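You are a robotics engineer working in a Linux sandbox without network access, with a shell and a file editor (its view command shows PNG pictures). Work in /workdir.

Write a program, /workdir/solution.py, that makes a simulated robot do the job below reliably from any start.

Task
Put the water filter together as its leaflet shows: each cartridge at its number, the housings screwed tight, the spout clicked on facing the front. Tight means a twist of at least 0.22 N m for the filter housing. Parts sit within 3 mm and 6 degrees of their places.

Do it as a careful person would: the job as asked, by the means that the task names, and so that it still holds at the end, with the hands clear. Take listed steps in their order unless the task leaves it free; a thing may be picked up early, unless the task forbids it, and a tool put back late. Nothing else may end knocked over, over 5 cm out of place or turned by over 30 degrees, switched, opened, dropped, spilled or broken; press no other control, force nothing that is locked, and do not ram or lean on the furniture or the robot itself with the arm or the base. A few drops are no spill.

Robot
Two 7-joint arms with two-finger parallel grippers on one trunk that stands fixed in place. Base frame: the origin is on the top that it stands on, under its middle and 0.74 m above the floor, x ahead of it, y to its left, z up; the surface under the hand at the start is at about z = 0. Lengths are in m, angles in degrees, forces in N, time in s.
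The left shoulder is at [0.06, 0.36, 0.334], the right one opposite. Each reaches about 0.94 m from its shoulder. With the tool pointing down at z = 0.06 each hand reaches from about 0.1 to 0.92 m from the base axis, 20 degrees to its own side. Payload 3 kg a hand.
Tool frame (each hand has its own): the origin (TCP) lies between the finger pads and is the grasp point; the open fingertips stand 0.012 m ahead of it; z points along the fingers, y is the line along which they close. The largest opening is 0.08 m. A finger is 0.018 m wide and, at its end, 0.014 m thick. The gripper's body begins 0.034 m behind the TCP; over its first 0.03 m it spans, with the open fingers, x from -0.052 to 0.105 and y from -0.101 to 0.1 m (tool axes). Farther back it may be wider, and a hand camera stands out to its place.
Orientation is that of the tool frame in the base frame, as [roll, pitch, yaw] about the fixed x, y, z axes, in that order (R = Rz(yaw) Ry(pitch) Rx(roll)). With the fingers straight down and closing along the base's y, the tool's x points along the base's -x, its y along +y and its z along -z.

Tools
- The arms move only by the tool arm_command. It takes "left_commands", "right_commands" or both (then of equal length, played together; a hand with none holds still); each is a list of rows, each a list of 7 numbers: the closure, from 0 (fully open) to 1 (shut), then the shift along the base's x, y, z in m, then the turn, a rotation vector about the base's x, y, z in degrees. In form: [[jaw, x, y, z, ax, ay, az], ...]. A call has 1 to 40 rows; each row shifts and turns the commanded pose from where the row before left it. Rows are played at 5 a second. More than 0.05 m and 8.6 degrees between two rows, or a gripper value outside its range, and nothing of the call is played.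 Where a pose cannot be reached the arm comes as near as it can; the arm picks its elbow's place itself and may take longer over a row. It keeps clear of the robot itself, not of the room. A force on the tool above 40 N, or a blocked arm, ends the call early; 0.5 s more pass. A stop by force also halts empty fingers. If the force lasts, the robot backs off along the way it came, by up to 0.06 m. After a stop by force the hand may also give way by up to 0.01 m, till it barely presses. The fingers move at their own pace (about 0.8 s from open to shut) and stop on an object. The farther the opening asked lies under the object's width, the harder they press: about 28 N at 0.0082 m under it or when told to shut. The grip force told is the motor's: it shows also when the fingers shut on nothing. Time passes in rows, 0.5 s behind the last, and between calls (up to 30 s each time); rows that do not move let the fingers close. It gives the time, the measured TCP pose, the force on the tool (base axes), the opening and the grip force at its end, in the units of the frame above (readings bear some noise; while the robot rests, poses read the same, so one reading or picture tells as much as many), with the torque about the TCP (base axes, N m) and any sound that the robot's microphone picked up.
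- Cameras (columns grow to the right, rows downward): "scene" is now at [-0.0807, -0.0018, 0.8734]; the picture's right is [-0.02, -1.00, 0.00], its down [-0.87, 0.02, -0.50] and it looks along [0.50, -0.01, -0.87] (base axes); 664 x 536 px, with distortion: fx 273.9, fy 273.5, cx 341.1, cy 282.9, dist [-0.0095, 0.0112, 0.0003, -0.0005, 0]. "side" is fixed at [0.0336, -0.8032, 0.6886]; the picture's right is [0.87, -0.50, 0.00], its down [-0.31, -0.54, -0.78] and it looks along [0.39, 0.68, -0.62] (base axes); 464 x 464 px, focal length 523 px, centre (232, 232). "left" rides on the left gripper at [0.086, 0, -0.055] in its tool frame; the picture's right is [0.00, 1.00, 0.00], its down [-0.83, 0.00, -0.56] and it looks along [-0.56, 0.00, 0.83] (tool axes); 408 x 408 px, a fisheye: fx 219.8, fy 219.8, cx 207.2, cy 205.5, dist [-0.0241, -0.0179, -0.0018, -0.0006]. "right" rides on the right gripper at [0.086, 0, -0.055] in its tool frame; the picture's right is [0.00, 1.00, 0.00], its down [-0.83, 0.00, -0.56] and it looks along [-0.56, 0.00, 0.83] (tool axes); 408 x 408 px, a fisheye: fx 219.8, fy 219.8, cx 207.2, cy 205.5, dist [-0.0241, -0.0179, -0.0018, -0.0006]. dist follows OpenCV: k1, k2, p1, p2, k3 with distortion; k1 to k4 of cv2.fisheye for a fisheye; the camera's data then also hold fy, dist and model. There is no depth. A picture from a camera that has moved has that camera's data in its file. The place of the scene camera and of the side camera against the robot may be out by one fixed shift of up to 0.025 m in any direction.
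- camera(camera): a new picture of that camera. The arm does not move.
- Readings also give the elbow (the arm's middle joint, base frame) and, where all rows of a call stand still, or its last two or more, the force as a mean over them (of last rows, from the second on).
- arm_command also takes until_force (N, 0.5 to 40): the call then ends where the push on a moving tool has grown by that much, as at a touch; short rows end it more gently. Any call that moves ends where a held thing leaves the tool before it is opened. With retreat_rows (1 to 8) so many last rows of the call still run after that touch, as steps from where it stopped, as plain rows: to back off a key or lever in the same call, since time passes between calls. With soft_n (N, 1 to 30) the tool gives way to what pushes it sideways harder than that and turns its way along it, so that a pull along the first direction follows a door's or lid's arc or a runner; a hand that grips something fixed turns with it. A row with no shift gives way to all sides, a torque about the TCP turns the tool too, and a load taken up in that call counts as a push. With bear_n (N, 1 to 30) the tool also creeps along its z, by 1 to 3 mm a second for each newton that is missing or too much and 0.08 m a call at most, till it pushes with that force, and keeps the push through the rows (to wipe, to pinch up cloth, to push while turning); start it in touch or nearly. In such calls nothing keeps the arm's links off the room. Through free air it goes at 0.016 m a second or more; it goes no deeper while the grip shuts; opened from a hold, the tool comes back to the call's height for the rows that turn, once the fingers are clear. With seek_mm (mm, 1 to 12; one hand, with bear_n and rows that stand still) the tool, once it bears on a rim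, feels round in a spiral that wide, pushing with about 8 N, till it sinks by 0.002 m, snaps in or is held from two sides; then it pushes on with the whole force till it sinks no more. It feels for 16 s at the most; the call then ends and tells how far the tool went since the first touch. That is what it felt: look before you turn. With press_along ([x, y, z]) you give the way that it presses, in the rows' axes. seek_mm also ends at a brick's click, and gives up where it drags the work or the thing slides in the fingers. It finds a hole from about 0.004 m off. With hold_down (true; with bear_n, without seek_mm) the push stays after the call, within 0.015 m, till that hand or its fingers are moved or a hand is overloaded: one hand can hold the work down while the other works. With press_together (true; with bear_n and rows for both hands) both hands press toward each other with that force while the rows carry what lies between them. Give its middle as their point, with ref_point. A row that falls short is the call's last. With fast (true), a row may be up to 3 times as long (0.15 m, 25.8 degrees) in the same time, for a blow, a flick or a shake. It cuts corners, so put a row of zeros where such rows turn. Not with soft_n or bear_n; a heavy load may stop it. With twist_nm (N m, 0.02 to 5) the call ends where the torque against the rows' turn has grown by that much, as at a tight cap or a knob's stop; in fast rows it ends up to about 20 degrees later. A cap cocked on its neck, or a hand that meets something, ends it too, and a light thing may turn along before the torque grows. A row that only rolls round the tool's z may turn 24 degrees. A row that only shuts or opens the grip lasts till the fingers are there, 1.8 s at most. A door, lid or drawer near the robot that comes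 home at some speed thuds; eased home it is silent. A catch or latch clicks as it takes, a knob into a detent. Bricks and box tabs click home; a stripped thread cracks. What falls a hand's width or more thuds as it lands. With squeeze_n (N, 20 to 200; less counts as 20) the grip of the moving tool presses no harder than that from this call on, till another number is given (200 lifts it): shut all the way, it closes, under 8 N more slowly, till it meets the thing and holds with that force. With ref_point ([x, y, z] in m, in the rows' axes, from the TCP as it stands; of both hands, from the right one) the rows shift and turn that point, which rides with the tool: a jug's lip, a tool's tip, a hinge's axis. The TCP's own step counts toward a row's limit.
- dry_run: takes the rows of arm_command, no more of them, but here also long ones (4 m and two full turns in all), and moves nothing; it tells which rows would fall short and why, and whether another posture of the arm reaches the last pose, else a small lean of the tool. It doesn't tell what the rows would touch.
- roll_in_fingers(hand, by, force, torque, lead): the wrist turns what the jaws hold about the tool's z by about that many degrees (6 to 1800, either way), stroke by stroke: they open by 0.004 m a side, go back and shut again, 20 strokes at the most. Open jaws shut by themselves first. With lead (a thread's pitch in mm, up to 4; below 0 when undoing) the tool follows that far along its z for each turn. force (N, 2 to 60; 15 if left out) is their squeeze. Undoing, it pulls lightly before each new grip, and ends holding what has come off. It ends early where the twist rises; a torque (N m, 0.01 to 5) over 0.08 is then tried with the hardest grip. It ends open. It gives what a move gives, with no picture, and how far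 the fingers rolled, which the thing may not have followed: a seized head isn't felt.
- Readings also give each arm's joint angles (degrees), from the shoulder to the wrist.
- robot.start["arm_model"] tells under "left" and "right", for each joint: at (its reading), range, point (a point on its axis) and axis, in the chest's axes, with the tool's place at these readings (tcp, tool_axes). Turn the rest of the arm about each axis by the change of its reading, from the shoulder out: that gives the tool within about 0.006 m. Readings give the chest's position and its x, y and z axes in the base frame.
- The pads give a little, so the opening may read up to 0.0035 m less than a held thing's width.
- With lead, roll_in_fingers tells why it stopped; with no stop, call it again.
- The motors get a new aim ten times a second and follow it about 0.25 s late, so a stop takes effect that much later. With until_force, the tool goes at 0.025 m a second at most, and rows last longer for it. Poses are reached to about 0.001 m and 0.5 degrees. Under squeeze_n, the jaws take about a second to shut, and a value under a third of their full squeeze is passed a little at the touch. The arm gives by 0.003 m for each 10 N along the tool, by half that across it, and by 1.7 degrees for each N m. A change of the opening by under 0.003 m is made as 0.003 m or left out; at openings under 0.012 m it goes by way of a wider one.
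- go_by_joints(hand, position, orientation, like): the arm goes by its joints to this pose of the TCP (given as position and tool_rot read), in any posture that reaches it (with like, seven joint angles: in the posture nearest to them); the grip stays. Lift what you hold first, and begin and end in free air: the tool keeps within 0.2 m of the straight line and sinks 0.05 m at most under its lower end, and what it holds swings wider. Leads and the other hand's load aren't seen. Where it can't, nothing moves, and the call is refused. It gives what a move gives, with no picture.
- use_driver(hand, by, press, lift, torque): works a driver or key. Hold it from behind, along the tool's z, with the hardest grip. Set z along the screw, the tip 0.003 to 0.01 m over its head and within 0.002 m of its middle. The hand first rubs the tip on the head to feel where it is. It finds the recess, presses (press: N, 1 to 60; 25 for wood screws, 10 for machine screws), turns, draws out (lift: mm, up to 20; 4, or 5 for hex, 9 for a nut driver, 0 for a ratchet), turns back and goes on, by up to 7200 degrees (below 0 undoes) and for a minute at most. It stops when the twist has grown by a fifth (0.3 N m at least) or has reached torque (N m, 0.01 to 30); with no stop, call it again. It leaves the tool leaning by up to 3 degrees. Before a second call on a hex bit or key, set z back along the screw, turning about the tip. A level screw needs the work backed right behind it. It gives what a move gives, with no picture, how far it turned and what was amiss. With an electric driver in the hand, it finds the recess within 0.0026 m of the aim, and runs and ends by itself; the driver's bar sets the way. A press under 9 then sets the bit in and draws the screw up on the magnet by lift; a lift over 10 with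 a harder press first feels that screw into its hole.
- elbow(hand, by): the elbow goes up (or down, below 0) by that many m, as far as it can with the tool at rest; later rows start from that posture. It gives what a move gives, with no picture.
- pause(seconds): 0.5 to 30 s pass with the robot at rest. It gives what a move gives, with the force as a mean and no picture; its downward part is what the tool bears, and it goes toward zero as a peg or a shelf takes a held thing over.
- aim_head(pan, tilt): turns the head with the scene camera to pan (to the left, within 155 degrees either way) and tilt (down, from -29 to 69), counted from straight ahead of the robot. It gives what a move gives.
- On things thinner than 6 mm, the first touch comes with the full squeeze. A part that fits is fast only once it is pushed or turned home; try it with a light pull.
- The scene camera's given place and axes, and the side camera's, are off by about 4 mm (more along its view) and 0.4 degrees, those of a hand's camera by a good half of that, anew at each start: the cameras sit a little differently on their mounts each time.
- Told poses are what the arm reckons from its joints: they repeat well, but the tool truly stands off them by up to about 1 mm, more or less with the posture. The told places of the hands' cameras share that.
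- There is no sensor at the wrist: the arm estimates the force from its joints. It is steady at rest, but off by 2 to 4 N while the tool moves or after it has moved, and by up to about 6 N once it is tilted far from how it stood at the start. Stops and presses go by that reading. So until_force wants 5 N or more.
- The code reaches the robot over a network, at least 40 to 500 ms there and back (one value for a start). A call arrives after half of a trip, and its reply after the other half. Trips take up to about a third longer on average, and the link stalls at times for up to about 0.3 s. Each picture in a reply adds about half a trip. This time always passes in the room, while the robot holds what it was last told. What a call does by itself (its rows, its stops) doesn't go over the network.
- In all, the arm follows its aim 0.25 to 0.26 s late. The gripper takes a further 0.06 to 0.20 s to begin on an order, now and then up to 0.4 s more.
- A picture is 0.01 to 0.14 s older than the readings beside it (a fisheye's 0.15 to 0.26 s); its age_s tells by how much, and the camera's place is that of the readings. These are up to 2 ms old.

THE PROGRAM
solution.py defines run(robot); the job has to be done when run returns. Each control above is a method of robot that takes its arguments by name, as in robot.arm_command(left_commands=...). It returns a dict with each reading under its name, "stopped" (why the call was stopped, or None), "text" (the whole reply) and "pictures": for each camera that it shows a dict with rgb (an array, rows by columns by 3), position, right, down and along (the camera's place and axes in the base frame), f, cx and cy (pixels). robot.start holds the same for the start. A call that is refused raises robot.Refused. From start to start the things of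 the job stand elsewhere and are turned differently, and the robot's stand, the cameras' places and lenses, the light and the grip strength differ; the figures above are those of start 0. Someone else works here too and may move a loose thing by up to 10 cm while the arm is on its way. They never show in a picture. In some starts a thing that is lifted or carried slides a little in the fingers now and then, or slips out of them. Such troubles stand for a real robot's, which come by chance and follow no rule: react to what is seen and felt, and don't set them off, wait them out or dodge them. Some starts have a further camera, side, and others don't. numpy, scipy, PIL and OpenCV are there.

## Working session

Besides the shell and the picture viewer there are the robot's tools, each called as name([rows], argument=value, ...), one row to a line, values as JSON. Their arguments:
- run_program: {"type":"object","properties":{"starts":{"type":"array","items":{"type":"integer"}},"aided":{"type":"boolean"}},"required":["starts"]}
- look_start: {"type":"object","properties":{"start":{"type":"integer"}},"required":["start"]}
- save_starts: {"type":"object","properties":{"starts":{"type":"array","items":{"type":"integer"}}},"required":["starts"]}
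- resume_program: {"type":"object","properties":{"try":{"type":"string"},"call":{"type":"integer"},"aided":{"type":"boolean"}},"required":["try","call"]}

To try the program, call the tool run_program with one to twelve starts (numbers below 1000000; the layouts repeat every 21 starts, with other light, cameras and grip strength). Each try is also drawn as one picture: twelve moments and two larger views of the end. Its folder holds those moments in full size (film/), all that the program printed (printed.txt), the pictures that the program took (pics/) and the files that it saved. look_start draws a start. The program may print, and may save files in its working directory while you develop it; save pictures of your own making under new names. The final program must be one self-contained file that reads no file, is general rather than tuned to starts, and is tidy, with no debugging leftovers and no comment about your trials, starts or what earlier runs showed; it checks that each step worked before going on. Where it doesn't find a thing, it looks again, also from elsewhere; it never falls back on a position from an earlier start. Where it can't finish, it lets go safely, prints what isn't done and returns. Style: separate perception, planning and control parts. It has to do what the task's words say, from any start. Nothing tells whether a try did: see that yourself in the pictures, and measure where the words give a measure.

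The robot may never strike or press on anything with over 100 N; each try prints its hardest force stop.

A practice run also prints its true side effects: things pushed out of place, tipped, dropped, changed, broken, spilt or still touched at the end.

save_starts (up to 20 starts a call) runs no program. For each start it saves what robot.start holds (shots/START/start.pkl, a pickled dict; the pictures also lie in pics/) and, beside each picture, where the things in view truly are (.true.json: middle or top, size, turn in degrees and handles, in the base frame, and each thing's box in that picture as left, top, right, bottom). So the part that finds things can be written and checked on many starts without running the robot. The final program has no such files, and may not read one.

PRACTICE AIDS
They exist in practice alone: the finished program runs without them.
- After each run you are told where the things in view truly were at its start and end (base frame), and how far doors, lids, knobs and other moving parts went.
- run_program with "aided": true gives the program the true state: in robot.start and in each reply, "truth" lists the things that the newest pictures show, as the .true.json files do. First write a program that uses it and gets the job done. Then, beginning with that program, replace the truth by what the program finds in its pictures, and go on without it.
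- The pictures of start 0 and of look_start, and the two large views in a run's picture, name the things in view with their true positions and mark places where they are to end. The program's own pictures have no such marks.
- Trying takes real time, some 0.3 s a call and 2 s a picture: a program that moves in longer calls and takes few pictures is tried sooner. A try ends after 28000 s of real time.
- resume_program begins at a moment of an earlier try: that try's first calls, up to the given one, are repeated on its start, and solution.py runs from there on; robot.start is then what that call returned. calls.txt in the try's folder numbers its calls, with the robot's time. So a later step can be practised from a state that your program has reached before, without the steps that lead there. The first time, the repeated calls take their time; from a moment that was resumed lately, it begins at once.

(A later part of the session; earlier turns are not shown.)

```bash
cd /workdir && cat src/d_perception.py
```

```text
# ======================================================================================
# Perception
# ======================================================================================

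LENS_LIMIT, FAR = 1.02, 1.5
TABLE = Block((-0.05, -0.68, -0.01), (0.74, 0.68, 0.01))
# Hue and saturation of each colour in the plane of (red - green, green - blue), and the width in hue.
HUES = {"red": (10, 0.15, 0.33, 22), "orange": (55, 0.36, 0.48, 22), "wood": (42, 0.08, 0.2, 20),
        "green": (140, 0.15, 0.35, 30), "blue": (-130, 0.2, 0.4, 30), "glass": (-130, 0.05, 0.15, 35)}
GREYS = ("white", "black", "steel")
CELL = 0.004
LEAST_MERIT = 0.15
CAMERA_SPREAD = (0.003, 0.003, 0.004, 0.4, 0.4, 0.4)
ON_TABLE = (0.03, 0.03, 0.0003, 0.05, 0.05, 30.0)
BASE_AT_REST = (0.002, 0.002, 0.0002, 0.02, 0.02, 0.5)
ON_SEAT = (0.0007, 0.0007, 0.005, 5.0, 5.0, 10.0)
IN_HAND = (0.002, 0.0003, 0.002, 0.3, 2.0, 1.0)
RING_IN_HAND = (0.002, 0.0004, 0.002, 4.0, 4.0, 4.0)
SLIDES = [np.eye(4), shift(0, 0, 0.005), shift(0.005, 0, 0), shift(-0.005, 0, 0), turn(Y, 8), turn(Y, -8)]
SEARCH_ORDER = [HOUSING, CAP, RING, CARTRIDGES[1], CARTRIDGES[2], CARTRIDGES[0], SPOUT]


class Camera:
    """A fisheye on a hand. Its error against the told place is a shift and a rotation vector."""

    def __init__(self, picture):
        self.focal, self.centre = np.array([picture["f"], picture["fy"]]), np.array([picture["cx"], picture["cy"]])
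        self.bend = np.poly1d([value for k in picture["dist"][3::-1] for value in (k, 0)] + [1, 0])
        self.error = np.zeros(6)
        rows, columns = picture["rgb"].shape[:2]
        offsets = (np.dstack(np.meshgrid(np.arange(columns), np.arange(rows))) - self.centre) / self.focal
        angles = np.linspace(0, 1.35, 100)
        angle = np.interp(length(offsets), self.bend(angles), angles)[..., None]
        self.rays = np.dstack([unit(offsets) * np.sin(angle), np.cos(angle)]).astype(np.float32)
        self.lit = length(offsets) < LENS_LIMIT

    def project(self, points):
        aside = np.hypot(points[..., 0], points[..., 1]) + 1e-9
        radius = self.bend(np.minimum(np.arctan2(aside, points[..., 2]), 1.35))
        return self.centre + self.focal * points[..., :2] * (radius / aside)[..., None]


class View:
    """A picture, scaled so that the bare table is of value 1, and which of its pixels the robot hides."""

    def __init__(self, picture, camera, robot_balls, things):
        self.camera = camera
        self.told = frame(picture["position"], Rotation.from_matrix(
            np.transpose([picture["right"], picture["down"], picture["along"]])).as_matrix())
        self.range = self.range_up_to(robot_balls) * camera.lit
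        self.open = self.range >= FAR
        self.rgb = self.balanced(picture["rgb"].astype(np.float32) + 2, things)
        self.shares = {}

    @property
    def pose(self):
        return self.told @ shift(self.camera.error[:3]) @ turn(self.camera.error[3:])

    def project(self, points):
        return self.camera.project(carry(inverse(self.pose), points))

    @staticmethod
    def sample(image, pixels):
        flat = pixels.reshape(-1, pixels.shape[-2], 2).astype(np.float32)
        values = cv2.remap(image.astype(np.float32, copy=False), flat, None, cv2.INTER_LINEAR)
        return values.reshape(pixels.shape[:-1] + image.shape[2:])

    def range_up_to(self, balls):
        """For each pixel, how far the line of sight runs before it meets one of the balls."""
        middles = carry(inverse(self.pose), balls[:, :3])
        ahead = (middles[:, 2] > -balls[:, 3]) & (length(middles) > balls[:, 3] + 0.02)
        middles, radii = middles[ahead].astype(np.float32), balls[ahead, 3].astype(np.float32)
        met = self.camera.rays[::2, ::2] @ unit(middles).T > np.cos(np.arcsin(radii / length(middles)) + 0.02)
        coarse = np.where(met, length(middles) - radii / 2, FAR).min(-1)
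        return cv2.resize(coarse, self.camera.lit.shape[::-1], interpolation=cv2.INTER_NEAREST)

    def shows(self, points, others):
        """Which of the points neither the robot nor one of the other things hides."""
        ways = self.pose[:3, 3] - points
        shown = self.sample(self.range, self.project(points)) > length(ways)
        rays = points + unit(ways) * np.minimum(np.linspace(0.005, 0.16, 24)[:, None], length(ways))[..., None]
        for other in others:
            if shown.any() and length(points - other.middle).min() < 0.2 + other.kind.radius:
                shown[shown] = other.distance(rays[:, shown]).min(0) > 0.0015
        return shown

    def covered(self, things, margin=3):
        mask = np.zeros(self.open.shape, np.uint8)
        for thing in things:
            corners = cv2.convexHull(self.project(carry(thing.pose, thing.kind.skin)).round().astype(np.int32))
            cv2.fillConvexPoly(mask, corners, 1)
            cv2.polylines(mask, [corners], True, 1, 2 * margin)
        return mask > 0

    def balanced(self, rgb, things):
        pose, small = self.pose, np.s_[1::4, 1::4]
        rays = self.camera.rays[small] @ pose[:3, :3].T
        spots = pose[:3, 3] + rays * pose[2, 3] / np.maximum(-rays[..., 2:], 1e-3)
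        bare = (TABLE.distance(spots) < 0) & (self.open & ~self.covered(things))[small]
        colours = cv2.blur(rgb, (4, 4))[small]
        table = typical = np.median(colours[bare if bare.sum() > 100 else self.open[small]], axis=0)
        for tolerance in (0.35, 0.25, 0.2):
            ratio = np.log(colours / table)
            plain = (bare & (np.abs(ratio.mean(-1)) < tolerance) & (np.ptp(ratio, axis=-1) < 0.15))[..., None]
            sums = cv2.GaussianBlur(np.dstack([colours * plain, plain]).astype(np.float32), (0, 0), 7)
            table = (sums[..., :3] + 0.02 * typical) / (sums[..., 3:] + 0.02)
        return rgb / cv2.resize(table.astype(np.float32), rgb.shape[1::-1])

    def share(self, colour):
        """For each pixel, from 0 to 1, how much it looks like that colour."""
        if colour not in self.shares:
            rgb = cv2.GaussianBlur(self.rgb, (0, 0), 0.7)
            red, green, blue = np.moveaxis(rgb / np.maximum(rgb.max(-1, keepdims=True), 0.5), -1, 0)
            saturation, brightness = np.hypot(red - green, green - blue), rgb.mean(-1)
            if colour in HUES:
                hue, faint, full, width = HUES[colour]
                off = (np.degrees(np.arctan2(green - blue, red - green)) - hue + 180) % 360 - 180
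                share = ramp(saturation, faint, full) * np.exp(-(off / width) ** 4)
            elif colour == "steel":
                disc = cv2.getStructuringElement(cv2.MORPH_ELLIPSE, (5, 5))
                share = ramp(cv2.morphologyEx(np.log(brightness), cv2.MORPH_GRADIENT, disc), 0.12, 0.4)
            else:
                share = ramp(brightness, *((1.05, 1.5) if colour == "white" else (0.75, 0.5)))
            self.shares[colour] = share * ramp(saturation, 0.25, 0.15) if colour in GREYS else share
        return self.shares[colour]

    def evidence(self, colour, known):
        """The share of a colour and a mask of the pixels that known things cannot account for, as two channels."""
        alike = [thing for thing in known if colour in GREYS or thing.kind is LEAFLET
                 or any(colour == shown for shown, _, _ in thing.kind.colours)]
        usable = (self.open | (self.share(colour) > 0.5) & (colour not in GREYS)) & ~self.covered(alike)
        return np.dstack([self.share(colour) * usable, usable]).astype(np.float32)


def colour_score(thing, views, known):
    """How well the colours at a thing's place bear it out, and how much of it is in sight of the best view."""
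    score, weights, sight = 0.0, 1e-6, np.zeros(len(views))
    for colour, points, weight in thing.kind.colours:
        placed = carry(thing.pose, points)
        found = np.array([view.shows(placed, known) @ view.sample(view.evidence(colour, known), view.project(placed))
                          for view in views]) / len(placed)
        score += weight * found[:, 0].sum()
        weights += max(weight, 0) * found[:, 1].sum()
        sight += max(weight, 0) * found[:, 1]
    return score / weights, sight.max() / thing.kind.weight


def visible_edges(thing, view, others):
    """Points on the edges that a thing shows in a view, with their tangents, outward directions and tones."""
    edges, eye = thing.kind.edges, carry(inverse(thing.pose), view.pose[:3, 3])
    sight, tangents, radii = edges["point"] - eye, edges["tangent"], edges["radius"][:, None]
    square = sight - tangents * np.sum(sight * tangents, axis=1, keepdims=True)
    sine = np.minimum(radii / (length(square)[:, None] + 1e-9), 1)
    outward = unit(np.cross(sight, tangents)) * edges["side"][:, None]
    points = edges["point"] + radii * (outward * np.sqrt(1 - sine ** 2) - unit(square) * sine)
    sight, depths = unit(points - eye), np.geomspace(0.002, 0.11, 12)[:, None, None]
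    beside = points + 0.0008 * outward
    free = nearest_surface(thing.kind.solids, beside - sight * depths[3:]).min(0) > -0.0003
    alone = nearest_surface(thing.kind.solids, beside + sight * np.vstack([depths, 0 * depths[:1]])).min(0) > 0
    shown = free & (alone | ~edges["silhouette"]) & (sine[:, 0] < 0.9)
    points = carry(thing.pose, points)
    if shown.any():
        shown[shown] = view.shows(points[shown], others)
    turned = thing.pose[:3, :3].T
    return points[shown], tangents[shown] @ turned, outward[shown] @ turned, edges["tone"][shown]


def edge_offsets(view, pixels, normals, tones, reach):
    """How far along its normal each edge lies from where it was expected, in pixels, and how clear it is."""
    offsets = np.arange(-round(2 * reach) - 4, round(2 * reach) + 5) / 2
    sideways = normals[:, ::-1] * (1, -1)
    spots = pixels[:, None] + normals[:, None] * offsets[:, None]
    colours = np.mean([view.sample(view.rgb, spots + sideways[:, None] * side) for side in (-1, 0, 1)], axis=0)
    either_way = ~tones.any(1)
    profiles = np.einsum("nkc,nc->nk", colours, np.where(either_way[:, None], 1 / 3, tones))
    falls = (profiles[:, :-2] - profiles[:, 2:]) / (0.4 + 0.6 * colours[:, 1:-1].mean(-1))
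    falls = cv2.GaussianBlur(falls, (5, 1), 1.0)
    falls[either_way] = np.abs(falls[either_way])
    before, here, after, offsets = falls[:, :-2], falls[:, 1:-1], falls[:, 2:], offsets[2:-2]
    peaks = np.where((here >= before) & (here > after), np.sqrt(ramp(here, 0.015, 0.3)), 0)
    best = np.arange(len(pixels)), np.argmax(peaks * np.exp(-0.7 * (offsets / reach) ** 2), axis=1)
    between = 0.5 * (before - after)[best] / np.minimum((before - 2 * here + after)[best], -1e-9)
    return offsets[best[1]] + 0.5 * np.clip(between, -1, 1), ramp(peaks[best], 0.1, 0.55)


def fit(thing, views, others, spread, doubt=0.005, axes=np.eye(3), camera=None):
    """Moves a thing until its edges match the pictures, and tells the share of them that do.

    `spread` is how freely it may shift along and turn about the axes, `doubt` how far off its edges may be at first.
    With `camera`, that camera's error is adjusted as well.
    """
    thing, start, moved, support = Thing(thing.kind, thing.pose), thing.pose, np.zeros(6), 0.0
    pivot = frame(thing.middle, axes)
    stiffness = 1 / np.r_[spread, CAMERA_SPREAD] ** 2
    for narrowing in (1, 1, 0.7, 0.5, 0.35, 0.25, 0.15, 0.1):
        rows, misses, weights = [], [], []
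        for view in views:
            points, tangents, outward, tones = visible_edges(thing, view, others)
            if not len(points):
                continue
            pixels, eye = view.project(points), view.pose
            slopes = np.stack([view.project(points + 1e-5 * axis) - pixels for axis in np.eye(3)], -1) / 1e-5
            normals = unit(np.einsum("npx,nx->np", slopes, tangents))[:, ::-1] * (1, -1)
            pulls = np.einsum("np,npx->nx", normals, slopes)
            signs = np.sign(np.sum(pulls * outward, axis=1, keepdims=True))
            normals, pulls = normals * signs, pulls * signs
            reach = np.clip(narrowing * doubt * np.median(length(pulls)), 1.8, 16)
            offsets, clarity = edge_offsets(view, pixels, normals, tones, reach)
            of_thing = [pulls @ axes, np.radians(np.cross(points - thing.middle, pulls) @ axes)]
            of_camera = np.c_[-pulls @ eye[:3, :3], -np.radians(np.cross(points - eye[:3, 3], pulls) @ eye[:3, :3])]
            rows.append(np.hstack(of_thing + [of_camera * (view.camera is camera)]))
            misses.append(offsets)
            weights.append(np.c_[clarity, np.full(len(points), reach)])
        if not rows:
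            break
        rows, misses, (clarity, reach) = np.vstack(rows), np.concatenate(misses), np.vstack(weights).T
        so_far, change = np.r_[moved, camera.error if camera else np.zeros(6)], np.zeros(12)
        for scale in (0.8, 0.5, 0.35):
            trust = clarity / (1 + ((misses - rows @ change) / (scale * reach)) ** 2) ** 2
            change = np.linalg.solve(rows.T @ (rows * trust[:, None]) + np.diag(stiffness),
                                     rows.T @ (trust * misses) - stiffness * so_far)
        moved += change[:6]
        thing.pose = pivot @ shift(moved[:3]) @ turn(moved[3:]) @ inverse(pivot) @ start
        if camera:
            camera.error = camera.error + change[6:]
        support = np.sum(clarity * np.exp(-((misses - rows @ change) / 1.2) ** 2)) / max(len(misses), 12)
    return thing, support


class Sweep:
    """Searches a part of the table for things, by the colours that the views show at their would-be places."""

    def __init__(self, views, middle=None, radius=None):
        low, high = TABLE.middle - TABLE.half, TABLE.middle + TABLE.half
        if middle is not None:
            low, high = np.maximum(low, middle - radius - 0.07), np.minimum(high, middle + radius + 0.07)
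        self.views, self.pixels = views, {}
        self.spots = np.stack(np.meshgrid(*(np.arange(low[i], high[i], CELL) for i in (0, 1)), [0.0], indexing="ij"), -1)[:, :, 0]
        self.wanted = np.ones(self.spots.shape[:2], bool) if middle is None else length((self.spots - middle)[..., :2]) < radius

    def layer(self, level, evidence):
        """The evidence of all views together on one level plane."""
        if level not in self.pixels:
            self.pixels[level] = [view.project(self.spots + level * CELL * Z).astype(np.float32) for view in self.views]
        return sum(view.sample(image, pixels) for view, image, pixels in zip(self.views, evidence, self.pixels[level]))

    def scores(self, kind, stances, known):
        """For each stance and spot, how well the colours agree with a thing of that kind there."""
        evidence = {colour: [view.evidence(colour, known) for view in self.views] for colour, _, _ in kind.colours}
        layers, maps, (rows, columns), margin = {}, [], self.wanted.shape, 65
        for stance in stances:
            found, seen = np.zeros((2, rows, columns), np.float32)
            for colour, points, weight in kind.colours:
                for i, j, level in np.round(carry(stance, points) / CELL).astype(int) + (margin, margin, 0):
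                    if (colour, level) not in layers:
                        layers[colour, level] = np.pad(np.moveaxis(self.layer(level, evidence[colour]), -1, 0),
                                                       ((0, 0), (margin, margin), (margin, margin)))
                    window = layers[colour, level][:, i:i + rows, j:j + columns] / len(points)
                    found += weight * window[0]
                    seen += max(weight, 0) * window[1]
            maps.append(found / np.maximum(seen, 0.7 * kind.weight))
        return np.array(maps)

    def guesses(self, kind, stances, known, count):
        """The likeliest poses of a thing of that kind, no two of them alike."""
        scores = self.scores(kind, stances, known) * self.wanted
        for index in np.argsort(-scores.max(0), axis=None)[:400]:
            i, j = np.unravel_index(index, self.wanted.shape)
            best = np.argmax(scores[:, i, j])
            if scores[best, i, j] > 0.15:
                guess = Thing(kind, shift(self.spots[i, j]) @ stances[best])
                scores[:, max(i - 3, 0):i + 4, max(j - 3, 0):j + 4] = 0
                if is_possible(guess, known):
                    yield guess
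                    count -= 1
            if not count:
                return

    def find(self, kind, known, expected=None):
        """The thing of that kind that the views bear out best, or None. An expected one is given some preference."""
        count = 4 if kind.colours[0][0] in GREYS else 2
        guesses = [guess for stances in stances_of(kind) for guess in self.guesses(kind, stances, known, count)]
        guesses += [twin for guess in guesses for twin in reversed_twins(guess)]
        found = [judged(guess, self.views, known, ON_TABLE, 0.008) for guess in guesses]
        if expected:
            merit, thing = judged(expected, self.views, known, ON_TABLE, 0.004)
            found.append((1.5 * merit, thing))
        return best_of(found)


def stances_of(kind):
    """Groups of poses, with the middle over the origin, in which a thing may rest."""
    def spun(pose, yaws):
        return [turn(Z, yaw) @ pose for yaw in yaws]

    if kind is RING:
        return [[shift(0, 0, floor)] for floor in (REST_TOP, 0, DECK)]
    if kind is CAP:
        return [[np.eye(4)], [shift(0, 0, DECK)]]
    if kind in (BASE, LEAFLET):
        return [spun(np.eye(4), range(-30, 31, 3))]
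    if kind is REST:
        return [spun(np.eye(4), range(-90, 90, 4))]
    if kind is SPOUT:
        return [spun(pose, range(0, 360, 12)) for pose in [np.eye(4)] + LYING_SPOUTS]
    return [[np.eye(4)], spun(shift(0, 0, kind.radius) @ turn(Y, 90) @ shift(-kind.middle), range(0, 360, 12))]


def reversed_twins(thing):
    """A lying housing looks much the same from either end."""
    if thing.kind is HOUSING and thing.lean > 45:
        return [Thing(HOUSING, shift(thing.middle) @ turn(Z, 180) @ shift(-thing.middle) @ thing.pose)]
    return []


def is_possible(thing, known):
    """Whether a thing would be clear of the known ones, with something to rest on."""
    points = carry(thing.pose, thing.kind.colours[0][1])
    if thing.kind is not LEAFLET and any(other.distance(points).min() < -0.003 for other in known):
        return False
    floor = carry(thing.pose, thing.kind.skin)[:, 2].min()
    return floor < 0.01 or any(other.distance(thing.middle[None] * (1, 1, 0) + floor * Z)[0] < 0.008
                               for other in known if other.kind in (BASE, REST))


def judged(guess, views, known, spread, doubt, axes=np.eye(3)):
    """The merit of a guess once it is fitted, from 0 to 1, and the fitted thing."""
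    thing, support = fit(guess, views, known, spread, doubt, axes)
    score, sight = colour_score(thing, views, known)
    return max(score, 0) * support * ramp(sight, 0.1, 0.4), thing


def best_of(judgements):
    merit, thing = max(judgements, key=lambda pair: pair[0], default=(0.0, None))
    return thing if merit > LEAST_MERIT else None


def find_in_hand(load, tool, view, known):
    """A held part's pose in the tool's frame, as the hand's own camera shows it, or None."""
    guesses = [Thing(load.kind, tool @ slide @ load.pose) for slide in SLIDES]
    spread = RING_IN_HAND if load.kind is RING else IN_HAND
    found = [judged(guess, [view], known, spread, 0.003, tool[:3, :3]) for guess in guesses]
    thing = best_of(found + [(1.2 * found[0][0], found[0][1])])
    return thing and Thing(load.kind, inverse(tool) @ thing.pose)


class Scene:
    """What stands on the table, as far as the pictures have shown it."""

    def __init__(self):
        self.base, self.fixtures, self.loose, self.filled = None, [], [], []

    def place_of(self, seat):
        return self.base.pose @ seat.pose

    def mounted(self, but=None):
        return [Thing(seat.kind, self.place_of(seat)) for seat in self.filled if seat is not but]

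    def things(self, but=None):
        if not self.base:
            return []
        return [thing for thing in [self.base] + self.fixtures + self.loose if thing is not but] + self.mounted(but)

    def find_fixtures(self, views):
        sweep = Sweep(views)
        base = sweep.find(BASE, [], self.base)
        leaflet = base and sweep.find(LEAFLET, [base])
        if not leaflet:
            raise Setback("the base and its leaflet were not seen")
        self.base, self.fixtures = base, [leaflet]

    def calibrate(self, camera, views):
        """Finds how a camera sits on its hand, from views of the base from several sides."""
        for doubt in (0.008, 0.003):
            self.base, _ = fit(self.base, views, self.mounted(), ON_TABLE, doubt, camera=camera)

    def find_parts(self, views, held):
        """Looks for all parts that are neither mounted nor held; the colourful ones first, since they are the surest."""
        self.find_fixtures(views)
        sweep, self.loose = Sweep(views), []
        self.fixtures += filter(None, [sweep.find(REST, self.things())])
        wanted = [seat.kind for seat in SEATS if seat not in self.filled]
        for kind in held:
            wanted.remove(kind)
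        for kind in sorted(wanted, key=SEARCH_ORDER.index):
            self.loose += filter(None, [sweep.find(kind, self.things())])

    def track(self, part, view):
        """Brings a loose part's pose up to date, and forgets the part if it is nowhere near."""
        found = Sweep([view], part.middle, 0.13).find(part.kind, self.things(but=part), part)
        if not found:
            self.loose.remove(part)
            raise Setback(f"the {part.kind.name} is no longer where it was")
        part.pose = found.pose

    def track_neighbours(self, middle, view, held=()):
        """Follows the loose parts around a place if they have plainly left their spots."""
        for part in self.loose:
            others = self.things(but=part) + list(held)
            if length(part.middle - middle) < 0.25:
                score, sight = colour_score(part, [view], others)
                if sight > 0.6 and score < 0.15:
                    found = Sweep([view], part.middle, 0.13).find(part.kind, others, part)
                    part.pose = found.pose if found else part.pose

    def track_base(self, view, held=()):
        base, support = fit(self.base, [view], self.things(but=self.base) + list(held), BASE_AT_REST, 0.003)
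        if support < 0.35:
            raise Setback("the base is not where it was")
        self.base = base

    def inspect(self, seat, view):
        """The part on a seat, with its pose in the seat's frame, or None if there is none."""
        place = self.place_of(seat)
        guesses = [Thing(seat.kind, place @ stance) for stance in stances_on(seat)]
        thing = best_of([judged(guess, [view], self.things(but=seat), ON_SEAT, 0.003) for guess in guesses])
        return thing and Thing(seat.kind, inverse(place) @ thing.pose)


def stances_on(seat):
    """Poses, in a seat's frame, in which a part may have come to rest on it."""
    if seat.kind is RING:
        cocked = shift(0, 0, 0.0095) @ turn(Y, 20) @ shift(-RING.middle)
        return [np.eye(4), shift(0, 0, NECK_TOP - DECK)] + [turn(Z, yaw) @ cocked for yaw in range(0, 360, 45)]
    return [shift(0, 0, height) for height in np.arange(0, min(seat.entry, 0.025), 0.004)]
```

```bash
cd /workdir && cat src/c_robot.py src/e_planning.py
```

```text
# ======================================================================================
# Model of the robot
# ======================================================================================

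def row_of_balls(start, end, radius, count):
    return np.c_[np.linspace(start, end, count), np.full(count, radius)]


HAND_BALLS = np.vstack(
    [row_of_balls((x, -0.09, -0.045), (x, 0.09, -0.045), 0.012, 11) for x in (-0.011, 0.011)]
    + [row_of_balls((0, -0.076, -0.075), (0, 0.076, -0.075), 0.029, 7),
       row_of_balls((0, -0.06, -0.125), (0, 0.06, -0.125), 0.028, 2),
       row_of_balls((0.04, 0, -0.088), (0.075, 0, -0.075), 0.014, 3),
       row_of_balls((0.095, 0, -0.061), (0.095, 0, -0.061), 0.02, 1)]
    + [row_of_balls((-0.041, y, -0.054), (-0.041, y, -0.074), 0.013, 2) for y in (-0.008, 0.008)])
COARSE_HAND = np.vstack([row_of_balls((0, -0.076, -0.06), (0, 0.076, -0.06), 0.028, 5),
                         row_of_balls((0, -0.07, -0.105), (0, 0.07, -0.105), 0.03, 2),
                         [(-0.036, 0, -0.062, 0.022), (0.055, 0, -0.083, 0.018), (0.095, 0, -0.061, 0.02)]])
FINGER_BALLS = np.array([(x, y, z, 0.005) for x in (-0.0045, 0.0045)
                         for y, z in ((0.005, 0.007), (0.0115, 0.007), (0.005, -0.002), (0.014, -0.003),
                                      (0.007, -0.011), (0.019, -0.012), (0.025, -0.021), (0.014, -0.022))])
PEDESTAL = np.vstack([ring_of(12) * 0.073, ring_of(12) * 0.06 + 0.14 * Z, grid((-0.15,), (-0.05, 0.05), 0.09)]
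                     + [grid((x,), (-y, y), z) for x, y in ((0.008, 0.094), (-0.008, 0.095), (-0.15, 0.07))
                        for z in (0, 0.014)])
POST = [Drum(0.05, 0, 0.06), Block((-0.11, -0.028, 0.06), (0.075, 0.028, 0.115)),
        Rod((0, 0, 0.1), (-0.1, 0, 0.85), 0.018), Rod((-0.1, 0, 0.8), (-0.1, 0, 0.9), 0.09)]

STAND_BALLS = np.vstack([row_of_balls((0, 0, 0.02), (0, 0, 0.14), 0.075, 3), row_of_balls((-0.08, 0, 0.04), (-0.08, 0, 0.04), 0.09, 1)]
                        + [row_of_balls((0, y, 0.005), (-0.06, y, 0.005), 0.028, 3) for y in (-0.075, 0.075)])
POST_BALLS = np.vstack([row_of_balls((0, 0, 0.01), (0, 0, 0.05), 0.058, 2), row_of_balls((-0.1, 0, 0.1), (0.06, 0, 0.1), 0.035, 6),
                        row_of_balls((0, 0, 0.1), (-0.06, 0, 0.55), 0.025, 15)])


def finger_balls(gap):
    one = FINGER_BALLS + (0, gap / 2, 0, 0)
    return np.vstack([one, one * (1, -1, 1, 1)])


class Arm:
    """Kinematics of one arm, and its body as a set of balls."""

    def __init__(self, hand, start):
        model = start["arm_model"][hand]
        chest = frame(start["chest position"], np.transpose(start["chest axes"]))
        self.axis = unit(np.array(model["axis"]) @ chest[:3, :3].T)
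        self.point = carry(chest, np.array(model["point"]))
        self.at = np.array(model["at"])
        self.low, self.high = np.transpose(model["range"])
        self.tool = chest @ frame(model["tcp"], Rotation.from_matrix(np.transpose(model["tool_axes"])).as_matrix())
        self.skew = np.cross(np.eye(3), self.axis[:, None])
        self.shoulder = self.point[1]
        self.pedestal = Hull(PEDESTAL + self.shoulder * (1, 1, 0))
        self.link_of_ball, self.balls = self._body()

    def _body(self):
        shoulder, elbow, wrist, side = self.point[1], self.point[3], self.point[4], self.axis
        upper = unit(self.point[2] - shoulder)
        fore = side[4] * np.sign(side[4] @ (wrist - elbow))
        tcp, along = self.tool[:3, 3], self.tool[:3, 2]
        body = [(0, shoulder - 0.075 * side[1], 0.056), (0, shoulder - 0.03 * side[1], 0.06),
                (0, shoulder - 0.06 * Z - 0.04 * side[1], 0.058), (0, shoulder - 0.12 * Z, 0.06),
                (0, shoulder - 0.17 * Z, 0.06),
                (1, shoulder + 0.03 * side[1], 0.058), (1, shoulder + 0.075 * side[1], 0.056),
                (1, shoulder + 0.06 * upper + 0.04 * side[1], 0.058), (1, shoulder + 0.12 * upper, 0.058),
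                (1, shoulder + 0.17 * upper, 0.058),
                (2, shoulder + 0.22 * upper, 0.06), (2, shoulder + 0.26 * upper, 0.055),
                (2, elbow + 0.02 * side[3], 0.055), (2, elbow + 0.06 * side[3], 0.053),
                (3, elbow - 0.02 * side[3], 0.055), (3, elbow - 0.06 * side[3], 0.053),
                (3, wrist - 0.33 * fore, 0.055), (3, wrist - 0.28 * fore, 0.057),
                (4, wrist - 0.22 * fore, 0.056), (4, wrist - 0.18 * fore + 0.04 * side[5], 0.046),
                (4, wrist - 0.125 * fore + 0.068 * side[5], 0.042), (4, wrist - 0.065 * fore + 0.078 * side[5], 0.044),
                (4, wrist + 0.03 * side[5], 0.052), (4, wrist + 0.08 * side[5], 0.05),
                (5, wrist - 0.008 * side[5], 0.052), (5, tcp - 0.245 * along, 0.047), (5, tcp - 0.2 * along, 0.047),
                (6, tcp - 0.165 * along, 0.046), (6, tcp - 0.135 * along, 0.046)]
        return np.array([b[0] for b in body]), np.array([[*b[1], b[2]] for b in body])

    def links(self, joints):
        angle = np.radians(np.atleast_2d(joints) - self.at)[..., None, None]
        rotation = np.eye(3) + np.sin(angle) * self.skew + (1 - np.cos(angle)) * (self.skew @ self.skew)
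        links = np.zeros(rotation.shape[:2] + (4, 4))
        links[..., :3, :3], links[..., 3, 3] = rotation, 1
        links[..., :3, 3] = self.point - (rotation @ self.point[..., None])[..., 0]
        for joint in range(1, 7):
            links[:, joint] = links[:, joint - 1] @ links[:, joint]
        return links

    def tool_poses(self, joints):
        return self.links(joints)[:, 6] @ self.tool

    def placed_balls(self, joints, tool_balls):
        """Middles (postures x balls x 3) and radii of the arm's balls, followed by those that ride on the tool."""
        links = self.links(joints)
        placed = [carry(links[:, link], self.balls[self.link_of_ball == link, :3]) for link in range(7)]
        placed.append(carry(links[:, 6] @ self.tool, tool_balls[:, :3]))
        return np.concatenate(placed, axis=1), np.r_[self.balls[:, 3], tool_balls[:, 3]]

    def solve(self, goals, joints, rounds=30, margin=5.0):
        """Postures that reach the goals by the least joint motion from the given ones, and which of them do."""
        solutions = np.array(np.atleast_2d(joints), float)
        goals = np.broadcast_to(goals, (len(solutions), 4, 4))
        low, high = self.low + margin, self.high - margin
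        open_cases, misses = np.arange(len(solutions)), np.zeros(len(solutions))
        for _ in range(rounds):
            joints = solutions[open_cases]
            links = self.links(joints)
            tool = links[:, 6] @ self.tool
            twist = rotation_vectors(goals[open_cases, :3, :3] @ tool[:, :3, :3].transpose(0, 2, 1))
            error = np.c_[goals[open_cases, :3, 3] - tool[:, :3, 3], 0.3 * twist]
            misses[open_cases] = size = np.linalg.norm(error, axis=1)
            axes = (links[..., :3, :3] @ self.axis[..., None])[..., 0]
            points = (links[..., :3, :3] @ self.point[..., None])[..., 0] + links[..., :3, 3]
            jacobian = np.concatenate([np.cross(axes, tool[:, None, :3, 3] - points), 0.3 * axes], -1)
            pull = (jacobian @ error[..., None])[..., 0]
            jacobian *= ~((joints <= low) & (pull < 0) | (joints >= high) & (pull > 0))[..., None]
            normal = jacobian.transpose(0, 2, 1) @ jacobian + (1e-5 + 0.05 * size ** 2)[:, None, None] * np.eye(6)
            change = np.degrees(jacobian @ np.linalg.solve(normal, error[..., None]))[..., 0]
            change *= np.minimum(1, 25 / (np.abs(change).max(1, keepdims=True) + 1e-9))
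            solutions[open_cases] = np.clip(joints + change, low, high)
            open_cases = open_cases[size > 3e-4]
            if not len(open_cases):
                break
        return solutions, misses < 1e-3


# ======================================================================================
# Planning
# ======================================================================================

CLUTTER_TOP = 0.115
WALLS = 0.78
LIFT = 0.15
CARRYING_HEIGHT = 0.17
PAD_TIP, PAD_HALF_WIDTH = 0.012, 0.009
STEEPEST = -0.4
CAUTIONS = (1.0, 0.7, 0.45)
SPINS = [turn(Z, yaw) for yaw in range(0, 360, 15)]
JOINT_WEIGHTS = np.array([1.0, 1.0, 1.0, 1.0, 0.8, 0.6, 0.35])
READY = np.array([10.0, -20.0, 0.0, 125.0, 0.0, 75.0, -45.0])


def grip_width(kind):
    return {RING: 2 * RING_WALL, SPOUT: 0.022}.get(kind, 2 * kind.radius)


def grip_opening(kind):
    return grip_width(kind) + 2 * {RING: 0.0045, SPOUT: 0.008}.get(kind, 0.009)


class Grip:
    """A way to hold a part: the tool's pose in the part's frame, and a cost."""

    def __init__(self, kind, tool, cost=0.0):
        self.kind, self.tool, self.cost = kind, tool, cost
        self.hand_balls = np.vstack([HAND_BALLS, finger_balls(grip_opening(kind))])
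        self.load_balls = load_balls(Thing(kind, inverse(tool)))

    @property
    def is_clear(self):
        """Whether the open hand gets into this grip without touching the part."""
        way = self.hand_balls[:, :3] - np.linspace(0, 0.06, 9)[:, None, None] * Z
        return (nearest_surface(self.kind.solids, carry(self.tool, way)) - self.hand_balls[:, 3]).min() > 0.002


def grip_across(kind, height, yaw, tilt, depth=0.003, cost=0.0):
    """The pads meet the part's axis at that height, `depth` ahead of the TCP."""
    return Grip(kind, shift(0, 0, height) @ pointing_down(yaw, tilt) @ shift(0, 0, -depth), cost)


def pad_drop(tilt, depth):
    """How far the lowest corner of a tilted pad lies under the point of contact."""
    return (PAD_TIP - depth) * np.cos(np.radians(tilt)) + PAD_HALF_WIDTH * abs(np.sin(np.radians(tilt)))


@functools.cache
def upright_grips(kind):
    """Grips on a standing part; those of a round part may be spun about its axis."""
    tilts = (0, 15, -15, 28, -28, 38, -38, 48, -48)
    if kind is RING:
        depth = PAD_TIP - RING_WALL + 0.0005
        return [Grip(RING, shift(0, side * RING_RADIUS, 0.0005 + pad_drop(tilt, depth)) @ pointing_down(0, tilt)
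                     @ shift(np.sign(tilt) * 0.005, 0, -depth), 12 * abs(tilt))
                for tilt in (0, 12, -12, 24, -24, 36, -36) for side in (1, -1)]
    if kind is CAP:
        return [grip_across(CAP, 0.0025 + pad_drop(tilt, 0.0065), 0, tilt, 0.0065, 4 * abs(tilt)) for tilt in tilts]
    if kind is SPOUT:
        grips = [grip_across(SPOUT, height, yaw, tilt, 0.005, 2 * abs(tilt) + 2 * abs(yaw % 180 - 90))
                 for height, tilt in ((0.047, 0), (0.047, 25), (0.047, -25), (0.047, 40), (0.047, -40), (0.03, 45),
                                      (0.03, -45)) for yaw in range(0, 360, 15)]
        return [grip for grip in grips if grip.is_clear]
    return [grip_across(kind, kind.height - 0.016, 0, tilt, cost=4 * abs(tilt)) for tilt in tilts]


def lying_grips(part):
    """Grips with a level closing line on a part that lies on its side, which still serve once it is stood up."""
    kind, upward = part.kind, heading(part.pose[2, :2])
    height, depth = (0.03, 0.0065) if kind is SPOUT else (kind.height - 0.018, 0.003)
    return [grip_across(kind, height, upward + yaw, side * tilt, depth, 3 * abs(tilt - 45))
            for tilt in (45, 35, 28, 55, 62) for yaw, side in ((0, 1), (180, -1))]


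def grips_on(part):
    return upright_grips(part.kind) if part.lean < 45 else lying_grips(part)


def load_balls(load):
    """Balls that cover a held part, in the frame in which its pose is given."""
    kind = load.kind
    if kind is RING:
        balls = np.c_[ring_of(10) * RING_RADIUS + RING_WALL * Z, np.full(10, 0.004)]
    else:
        radius = min(0.45 * kind.radius, kind.height / 2)
        levels = np.linspace(radius, kind.height - radius, int(kind.height / 0.02) + 1)
        balls = np.vstack([np.c_[ring_of(6) * (kind.radius - radius) + z * Z, np.full(6, radius)] for z in levels])
    if kind is SPOUT:
        balls = np.vstack([balls, np.c_[SPOUT_TUBE, np.full(len(SPOUT_TUBE), 0.005)]])
    return np.c_[carry(load.pose, balls[:, :3]), balls[:, 3]]


class Reach:
    """A tool pose at work with the straight ways in and out, and once planned the arm and its posture to start from."""

    def __init__(self, tool, way_in, way_out, hand_balls, cost=0.0, grip=None, part=None, target=None):
        self.tool, self.way_in, self.way_out, self.hand_balls, self.cost = tool, way_in, way_out, hand_balls, cost
        self.grip, self.part, self.target = grip, part, target
        self.hand = self.joints = None


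def back_way(tool, rise):
    """The way back along the fingers that rises by so much."""
    return tool[:3, 2] * rise / tool[2, 2]


def spun(pose, kind):
    return [pose @ spin for spin in SPINS] if kind.symmetric else [pose]


def pick_reaches(part, grips):
    poses = spun(part.pose, part.kind) if part.lean < 45 else [part.pose]
    tools = [(grip, pose @ grip.tool) for grip, pose in itertools.product(grips, poses)]
    return [Reach(tool, back_way(tool, LIFT), back_way(tool, LIFT), grip.hand_balls, grip.cost, grip, part)
            for grip, tool in tools if tool[2, 2] < STEEPEST]


def place_reaches(grip, targets):
    """Ways to set the held part straight down at one of the target poses."""
    tools = [(target, target @ grip.tool) for target in targets]
    return [Reach(tool, (CARRYING_HEIGHT - target[2, 3]) * Z, back_way(tool, max(0.07, LIFT + PAD_TIP - tool[2, 3])),
                  grip.hand_balls, grip=grip, target=target) for target, tool in tools if tool[2, 2] < STEEPEST]


def bare_reaches(tools, opening, rise):
    """Ways for the empty hand straight down to one of the tool poses."""
    return [Reach(tool, rise * Z, rise * Z, np.vstack([HAND_BALLS, finger_balls(opening)]), cost) for tool, cost in tools]


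def lookout(hand, side, turn_count=0):
    """A tool pose high above the table from which the hand's camera sees much of it; each turn has other ones."""
    x, yaw, tilt = ((0.46, 0, 22), (0.36, 25, 5), (0.52, -20, 30), (0.4, 0, 10))[turn_count % 4]
    sign = 1 if hand == "left" else -1
    return shift(x, sign * side, 0.36) @ pointing_down(sign * yaw, tilt)


def base_lookouts(base, arm):
    """Tool poses close above the base from which the camera sees it from three sides."""
    ahead = heading(base.middle - arm.shoulder)
    return [base.pose @ shift(*at, 0.18) @ pointing_down(ahead + yaw) for at, yaw in zip(NECKS, (45, -25, -95))]


def effort(start, end):
    return length((end - start) * JOINT_WEIGHTS)


class Workspace:
    """What one arm has to keep clear of while the other stands still, and the ways through it."""

    def __init__(self, hand, arms, postures, things, caution=1.0):
        other = HANDS[hand == "left"]
        self.hand, self.arm, self.now, self.things, self.caution = hand, arms[hand], postures[hand], things, caution
        self.pedestals = [self.arm.pedestal, arms[other].pedestal]
        middles, self.other_radii = arms[other].placed_balls(postures[other], COARSE_HAND)
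        self.other_middles = middles[0]
        self.random = np.random.default_rng(0)
< truncated lines 283-302 >
...rface(self.pedestals, middles[:, 10:]) - radii[10:] - 0.043 * self.caution,
                 nearest_surface(POST, middles[:, 10:]) - radii[10:] - 0.015,
                 between(middles[:, 10:], self.other_middles, self.other_radii) - radii[10:] - 0.085 * self.caution,
                 between(middles[:, outer], middles[:, :10], radii[:10]) - radii[outer] - 0.005,
                 between(middles[:, hand], middles[:, :21], radii[:21]) - radii[hand] - 0.025 * self.caution,
                 middles[:, 5:25, 2] - radii[5:25] - 0.06,
                 WALLS - np.abs(middles[:, 10:, :2]).max(-1) - radii[10:]]
        return np.concatenate(slack, axis=1).min(1)

    def travel_slack(self, joints, tool_balls):
        middles, radii = self.arm.placed_balls(joints, np.vstack([COARSE_HAND, tool_balls]))
        height = (middles[:, 5:, 2] - radii[5:]).min(1) - CLUTTER_TOP
        return np.c_[self.robot_slack(middles, radii), self.room_gap(middles, radii) - 0.02, height]

    def straight(self, start, goal, tool_balls, least):
        joints = np.linspace(start, goal, int(np.abs(goal - start).max() / 2) + 2)
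        return all((self.travel_slack(part, tool_balls) >= least).all() for part in (joints[::5], joints))

    def route(self, goal, tool_balls):
        """Postures to pass through, by straight moves of the joints, from the present one to the goal."""
        least = np.minimum(0, self.travel_slack([self.now, goal], tool_balls).min(0) - 0.003)

        def leg(start, end):
            if self.straight(start, end, tool_balls, least):
                return [end]
            spread = np.linspace(4, 35, 150)[:, None] / JOINT_WEIGHTS * self.random.normal(size=(150, 7))
            vias = start + self.random.uniform(0.15, 0.85, (150, 1)) * (end - start) + spread
            vias = np.clip(vias, self.arm.low + 8, self.arm.high - 8)
            vias = vias[(self.travel_slack(vias, tool_balls) > (0.005, 0.005, 0.04)).all(1)]
            for via in sorted(vias, key=lambda via: effort(start, via) + effort(via, end))[:25]:
                if self.straight(start, via, tool_balls, least) and self.straight(via, end, tool_balls, least):
                    return [via, end]
            return None

        direct = leg(self.now, goal)
        if direct:
            return direct
        for middle in (READY, (READY + goal) / 2, (READY + self.now) / 2):
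            first, second = leg(self.now, middle), leg(middle, goal)
            if first and second:
                return first + second
        return None

    def hand_gaps(self, reaches):
        """The least distance from everything, on the way out of each reach, of the open hand and of what it picks up."""
        def gaps_along(shares, balls_of):
            middles = np.concatenate([carry(reach.tool, balls_of(reach)[:, :3]) + np.outer(shares, reach.way_out)[:, None]
                                      for reach in reaches])
            return self.room_gap(middles, balls_of(reaches[0])[:, 3]).reshape(len(reaches), -1).min(1)

        gaps = gaps_along((0, 0.08, 0.16, 0.3, 0.5, 0.75, 1), lambda reach: reach.hand_balls)
        if reaches[0].part:
            gaps = np.minimum(gaps, gaps_along(np.linspace(0.1, 0.8, 6), lambda reach: reach.grip.load_balls) + 0.002)
        heights = [(carry(reach.tool, HAND_BALLS[:, :3])[:, 2] - HAND_BALLS[:, 3]).min() for reach in reaches]
        return np.minimum(gaps, np.array(heights) - 0.003)

    def follow(self, joints, tools, ways, balls):
        """Postures at the ends of straight ways from the tool poses, and the least slack on each."""
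        slack, links = np.full(len(joints), np.inf), len(self.arm.balls)
        for share in (0, 0.2, 0.45, 0.7, 1):
            goals = tools.copy()
            goals[:, :3, 3] += share * ways
            joints, reached = self.arm.solve(goals, joints, rounds=8, margin=-9)
            middles, radii = self.arm.placed_balls(joints, balls)
            limits = np.minimum(joints - self.arm.low, self.arm.high - joints).min(1)
            slack = np.min([slack, self.robot_slack(middles, radii), (limits - 3) * 0.003, np.where(reached, 1, -1),
                            self.room_gap(middles[:, :links], radii[:links]) - 0.015], axis=0)
        return joints, slack

    def workable(self, reaches, guesses=5, wanted=8):
        """The cheapest of the reaches that the arm can make, each with its posture, best first."""
        gaps = self.hand_gaps(reaches) if reaches else np.zeros(0)
        clear = np.flatnonzero(gaps >= 0.002)
        if not len(clear):
            return []
        index = np.repeat(clear, guesses + 2)
        starts = self.random.uniform(self.arm.low, self.arm.high, (len(clear), guesses + 2, 7))
        starts[:, :, 1:4] = (0, 0, 130) + 0.6 * (starts[:, :, 1:4] - (0, 0, 90))
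        starts[:, 0], starts[:, 1, :6] = self.now, READY[:6]
        tools, ways_in, ways_out, costs = (np.array([getattr(reaches[i], name) for i in index])
                                           for name in ("tool", "way_in", "way_out", "cost"))
        halfway = tools.copy()
        halfway[:, :3, 3] += ways_in / 2
        joints, reached = self.arm.solve(halfway, starts.reshape(-1, 7))
        costs = costs + 0.5 * effort(self.now, joints) + effort(READY, joints) + 12000 * np.maximum(0, 0.014 - gaps[index])
        order = [k for k in np.argsort(costs) if reached[k]]
        balls, options = np.vstack([COARSE_HAND, reaches[0].hand_balls[len(HAND_BALLS)::2]]), []
        while order and len(options) < wanted:
            batch, order = order[:5 * wanted + 10], order[5 * wanted + 10:]
            entry, slack_in = self.follow(joints[batch], tools[batch], ways_in[batch], balls)
            _, slack_out = self.follow(joints[batch], tools[batch], ways_out[batch], balls)
            for k, slack, posture in zip(batch, np.minimum(slack_in, slack_out), entry):
                if slack > 0:
                    option = copy.copy(reaches[index[k]])
                    option.hand, option.joints = self.hand, posture
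                    option.cost = costs[k] + 3000 * max(0, 0.02 - slack)
                    options.append(option)
        return sorted(options, key=lambda option: option.cost)

    def free_roll(self, reach):
        """How far the last joint alone can turn the tool clockwise at the end of a reach, less a reserve."""
        joints = self.arm.solve(reach.tool, reach.joints)[0] - np.outer(np.arange(0, 320, 10), np.eye(7)[6])
        slack = self.robot_slack(*self.arm.placed_balls(joints, COARSE_HAND))
        return 10 * np.argmin(np.r_[(slack > 0) & (joints[:, 6] > self.arm.low[6] + 5), False]) - 45


def fits(kind, seat):
    return seat is not None and seat.kind is kind


def cheapest(reaches):
    return min(filter(None, reaches), key=lambda reach: reach.cost, default=None)


class Planner:
    """Chooses the part, the arm, the grip and the posture for each move. The arm that is not in use is parked."""

    def __init__(self, scene, hands):
        self.scene, self.hands, self.failed, self.seatings = scene, hands, [], {}
        self.arms = {name: hand.arm for name, hand in hands.items()}
        self.parking = {name: arm.solve(lookout(name, 0.42), READY)[0][0] for name, arm in self.arms.items()}

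    def workspace(self, hand, caution, ignored=()):
        things = [thing for thing in self.scene.things() if thing not in ignored]
        return Workspace(hand, self.arms, {**self.parking, hand: self.hands[hand].joints}, things, caution)

    def route(self, hand, goal):
        postures = {name: each.joints for name, each in self.hands.items()}
        load = self.hands[hand].load
        balls = np.vstack([finger_balls(self.hands[hand].gap)] + ([load_balls(load)] if load else []))
        for caution in CAUTIONS:
            route = Workspace(hand, self.arms, postures, self.scene.things(), caution).route(goal, balls)
            if route:
                return route
        raise Setback(f"there is no clear way for the {hand} arm")

    def best(self, hand, reaches, caution, ignored=()):
        """The cheapest of the reaches that can be made; those like one that has failed cost more."""
        for reach, failed in itertools.product(reaches, self.failed):
            if failed.hand == hand and length(reach.tool[:3, 3] - failed.tool[:3, 3]) < 0.02:
                reach.cost += 300 * ramp(length(step_between(reach.tool, failed.tool)[3:]), 60, 10)
        return cheapest(self.workspace(hand, caution, ignored).workable(reaches))

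    def best_at_any_caution(self, hands, reaches_for, ignored=()):
        for caution in CAUTIONS:
            reach = cheapest(self.best(hand, reaches_for(), caution, ignored) for hand in hands)
            if reach:
                return reach
        return None

    def out_of_the_way(self, part):
        """A part and its support do not count as obstacles to picking it up."""
        return [part] + [thing for thing in self.scene.fixtures if thing.kind is REST and part.kind is RING]

    def is_clear(self, reach):
        ignored = self.out_of_the_way(reach.part) if reach.part else ()
        return self.workspace(reach.hand, 1.0, ignored).hand_gaps([reach])[0] > 0

    def seat_targets(self, seat):
        return spun(shift(0, 0, seat.entry + 0.004 if seat.kind is RING else 0) @ self.scene.place_of(seat), seat.kind)

    def seating(self, hand, grip, seat, caution):
        key = hand, grip.tool.tobytes(), caution
        if key not in self.seatings:
            self.seatings[key] = self.best(hand, place_reaches(grip, self.seat_targets(seat)), caution)
        return self.seatings[key]

    def direct_pick(self, part, seat, caution, ignored=()):
        """The best way to pick a part up in a grip in which it can be seated."""
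        picks = []
        for hand in HANDS:
            grips = [copy.copy(grip) for grip in grips_on(part) if self.seating(hand, grip, seat, caution)]
            for grip in grips:
                grip.cost += self.seating(hand, grip, seat, caution).cost
            picks.append(self.best(hand, pick_reaches(part, grips), caution, self.out_of_the_way(part) + list(ignored)))
        return cheapest(picks)

    def free_spots(self, ignored):
        """Roomy places on the table near the base, best first."""
        spots = grid(np.arange(0.16, 0.6, 0.02), np.arange(-0.5, 0.51, 0.02), 0.01)
        solids = [thing for thing in self.scene.things() if thing not in ignored] + POST
        room = np.minimum(nearest_surface(solids, spots),
                          nearest_surface([arm.pedestal for arm in self.arms.values()], spots) - 0.08)
        costs, chosen = 0.15 * length(spots - self.scene.base.middle) - np.minimum(room, 0.12), []
        for index in np.argsort(costs):
            if len(chosen) < 6 and room[index] > 0.07 and all(length(spots[index] - spot) > 0.08 for spot in chosen):
                chosen.append(spots[index] * (1, 1, 0))
        return chosen

    def staging(self, hand, grip, seat, caution, part=None):
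        """A way to stand a part up on a free spot from where, if it is the one for the seat, it can be seated."""
        for spot in self.free_spots([]):
            reaches = place_reaches(grip, [shift(spot) @ spin for spin in SPINS])
            for _ in range(1 if grip.kind.symmetric else 4):
                reach = self.best(hand, reaches, caution, [part])
                if not reach:
                    break
                if not fits(grip.kind, seat) or self.direct_pick(Thing(grip.kind, reach.target), seat, caution, [part]):
                    return reach
                reaches = [other for other in reaches if other.target[:3, 0] @ reach.target[:3, 0] < 0.8]
        return None

    def staged_pick(self, part, seat, caution):
        """The best way to pick a part up in a grip in which it can be stood up elsewhere."""
        grips = {hand: list(grips_on(part)) for hand in HANDS}
        for _ in range(12):
            pick = cheapest(self.best(hand, pick_reaches(part, grips[hand]), caution, self.out_of_the_way(part))
                            for hand in HANDS)
            if not pick or self.staging(pick.hand, pick.grip, seat, caution, part):
                return pick
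            grips[pick.hand].remove(pick.grip)
        return None

    def clearing_pick(self, part, seat, caution):
        """The best way to pick up a neighbour that keeps the hands from a part, or else the nearest that can be had."""
        neighbours = sorted((other for other in self.scene.loose if other is not part),
                            key=lambda other: length(other.middle - part.middle))[:3]

        def frees(other):
            reaches, ignored = pick_reaches(part, grips_on(part)), self.out_of_the_way(part) + [other]
            return any(self.workspace(hand, caution, ignored).workable(reaches) for hand in HANDS)

        for other in sorted(neighbours, key=frees, reverse=True):
            pick = length(other.middle - part.middle) < 0.2 and self.staged_pick(other, seat, caution)
            if pick:
                return pick
        return None

    def next_pick(self, seat):
        parts, self.seatings = [part for part in self.scene.loose if part.kind is seat.kind], {}
        for plan, caution in itertools.product((self.direct_pick, self.staged_pick, self.clearing_pick), CAUTIONS):
            pick = cheapest(plan(part, seat, caution) for part in parts)
            if pick:
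                return pick
        raise Setback(f"no {seat.kind.name} is within reach")

    def next_place(self, hand, seat):
        """The way to seat what a hand holds, with True, or else to stand it up on the table, with False."""
        load, self.seatings = self.hands[hand].load, {}
        grip = Grip(load.kind, inverse(load.pose))
        for seated, caution in itertools.product((True, False) if fits(load.kind, seat) else (False,), CAUTIONS):
            reach = (self.seating if seated else self.staging)(hand, grip, seat, caution)
            if reach:
                return reach, seated
        raise Setback(f"there is no place for the {load.kind.name}")

    def screwing(self, point, opening):
        """An upright reach for a point, from which the wrist has the longest clockwise stroke, and that stroke."""
        tools = [(shift(point) @ spin @ pointing_down(0), 0) for spin in SPINS[::2]]
        for caution in CAUTIONS:
            found = []
            for hand in HANDS:
                space = self.workspace(hand, caution)
                for reach in space.workable(bare_reaches(tools, opening, 0.09), wanted=30):
                    stroke = space.free_roll(reach)
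                    reach.cost += 300 * sum(failed.hand == hand for failed in self.failed[-2:])
                    found += [(reach.cost + 1e5 / stroke, reach, stroke)] if stroke > 50 else []
            if found:
                return min(found, key=lambda option: option[0])[1:]
        raise Setback("no hand can turn the housing")
```

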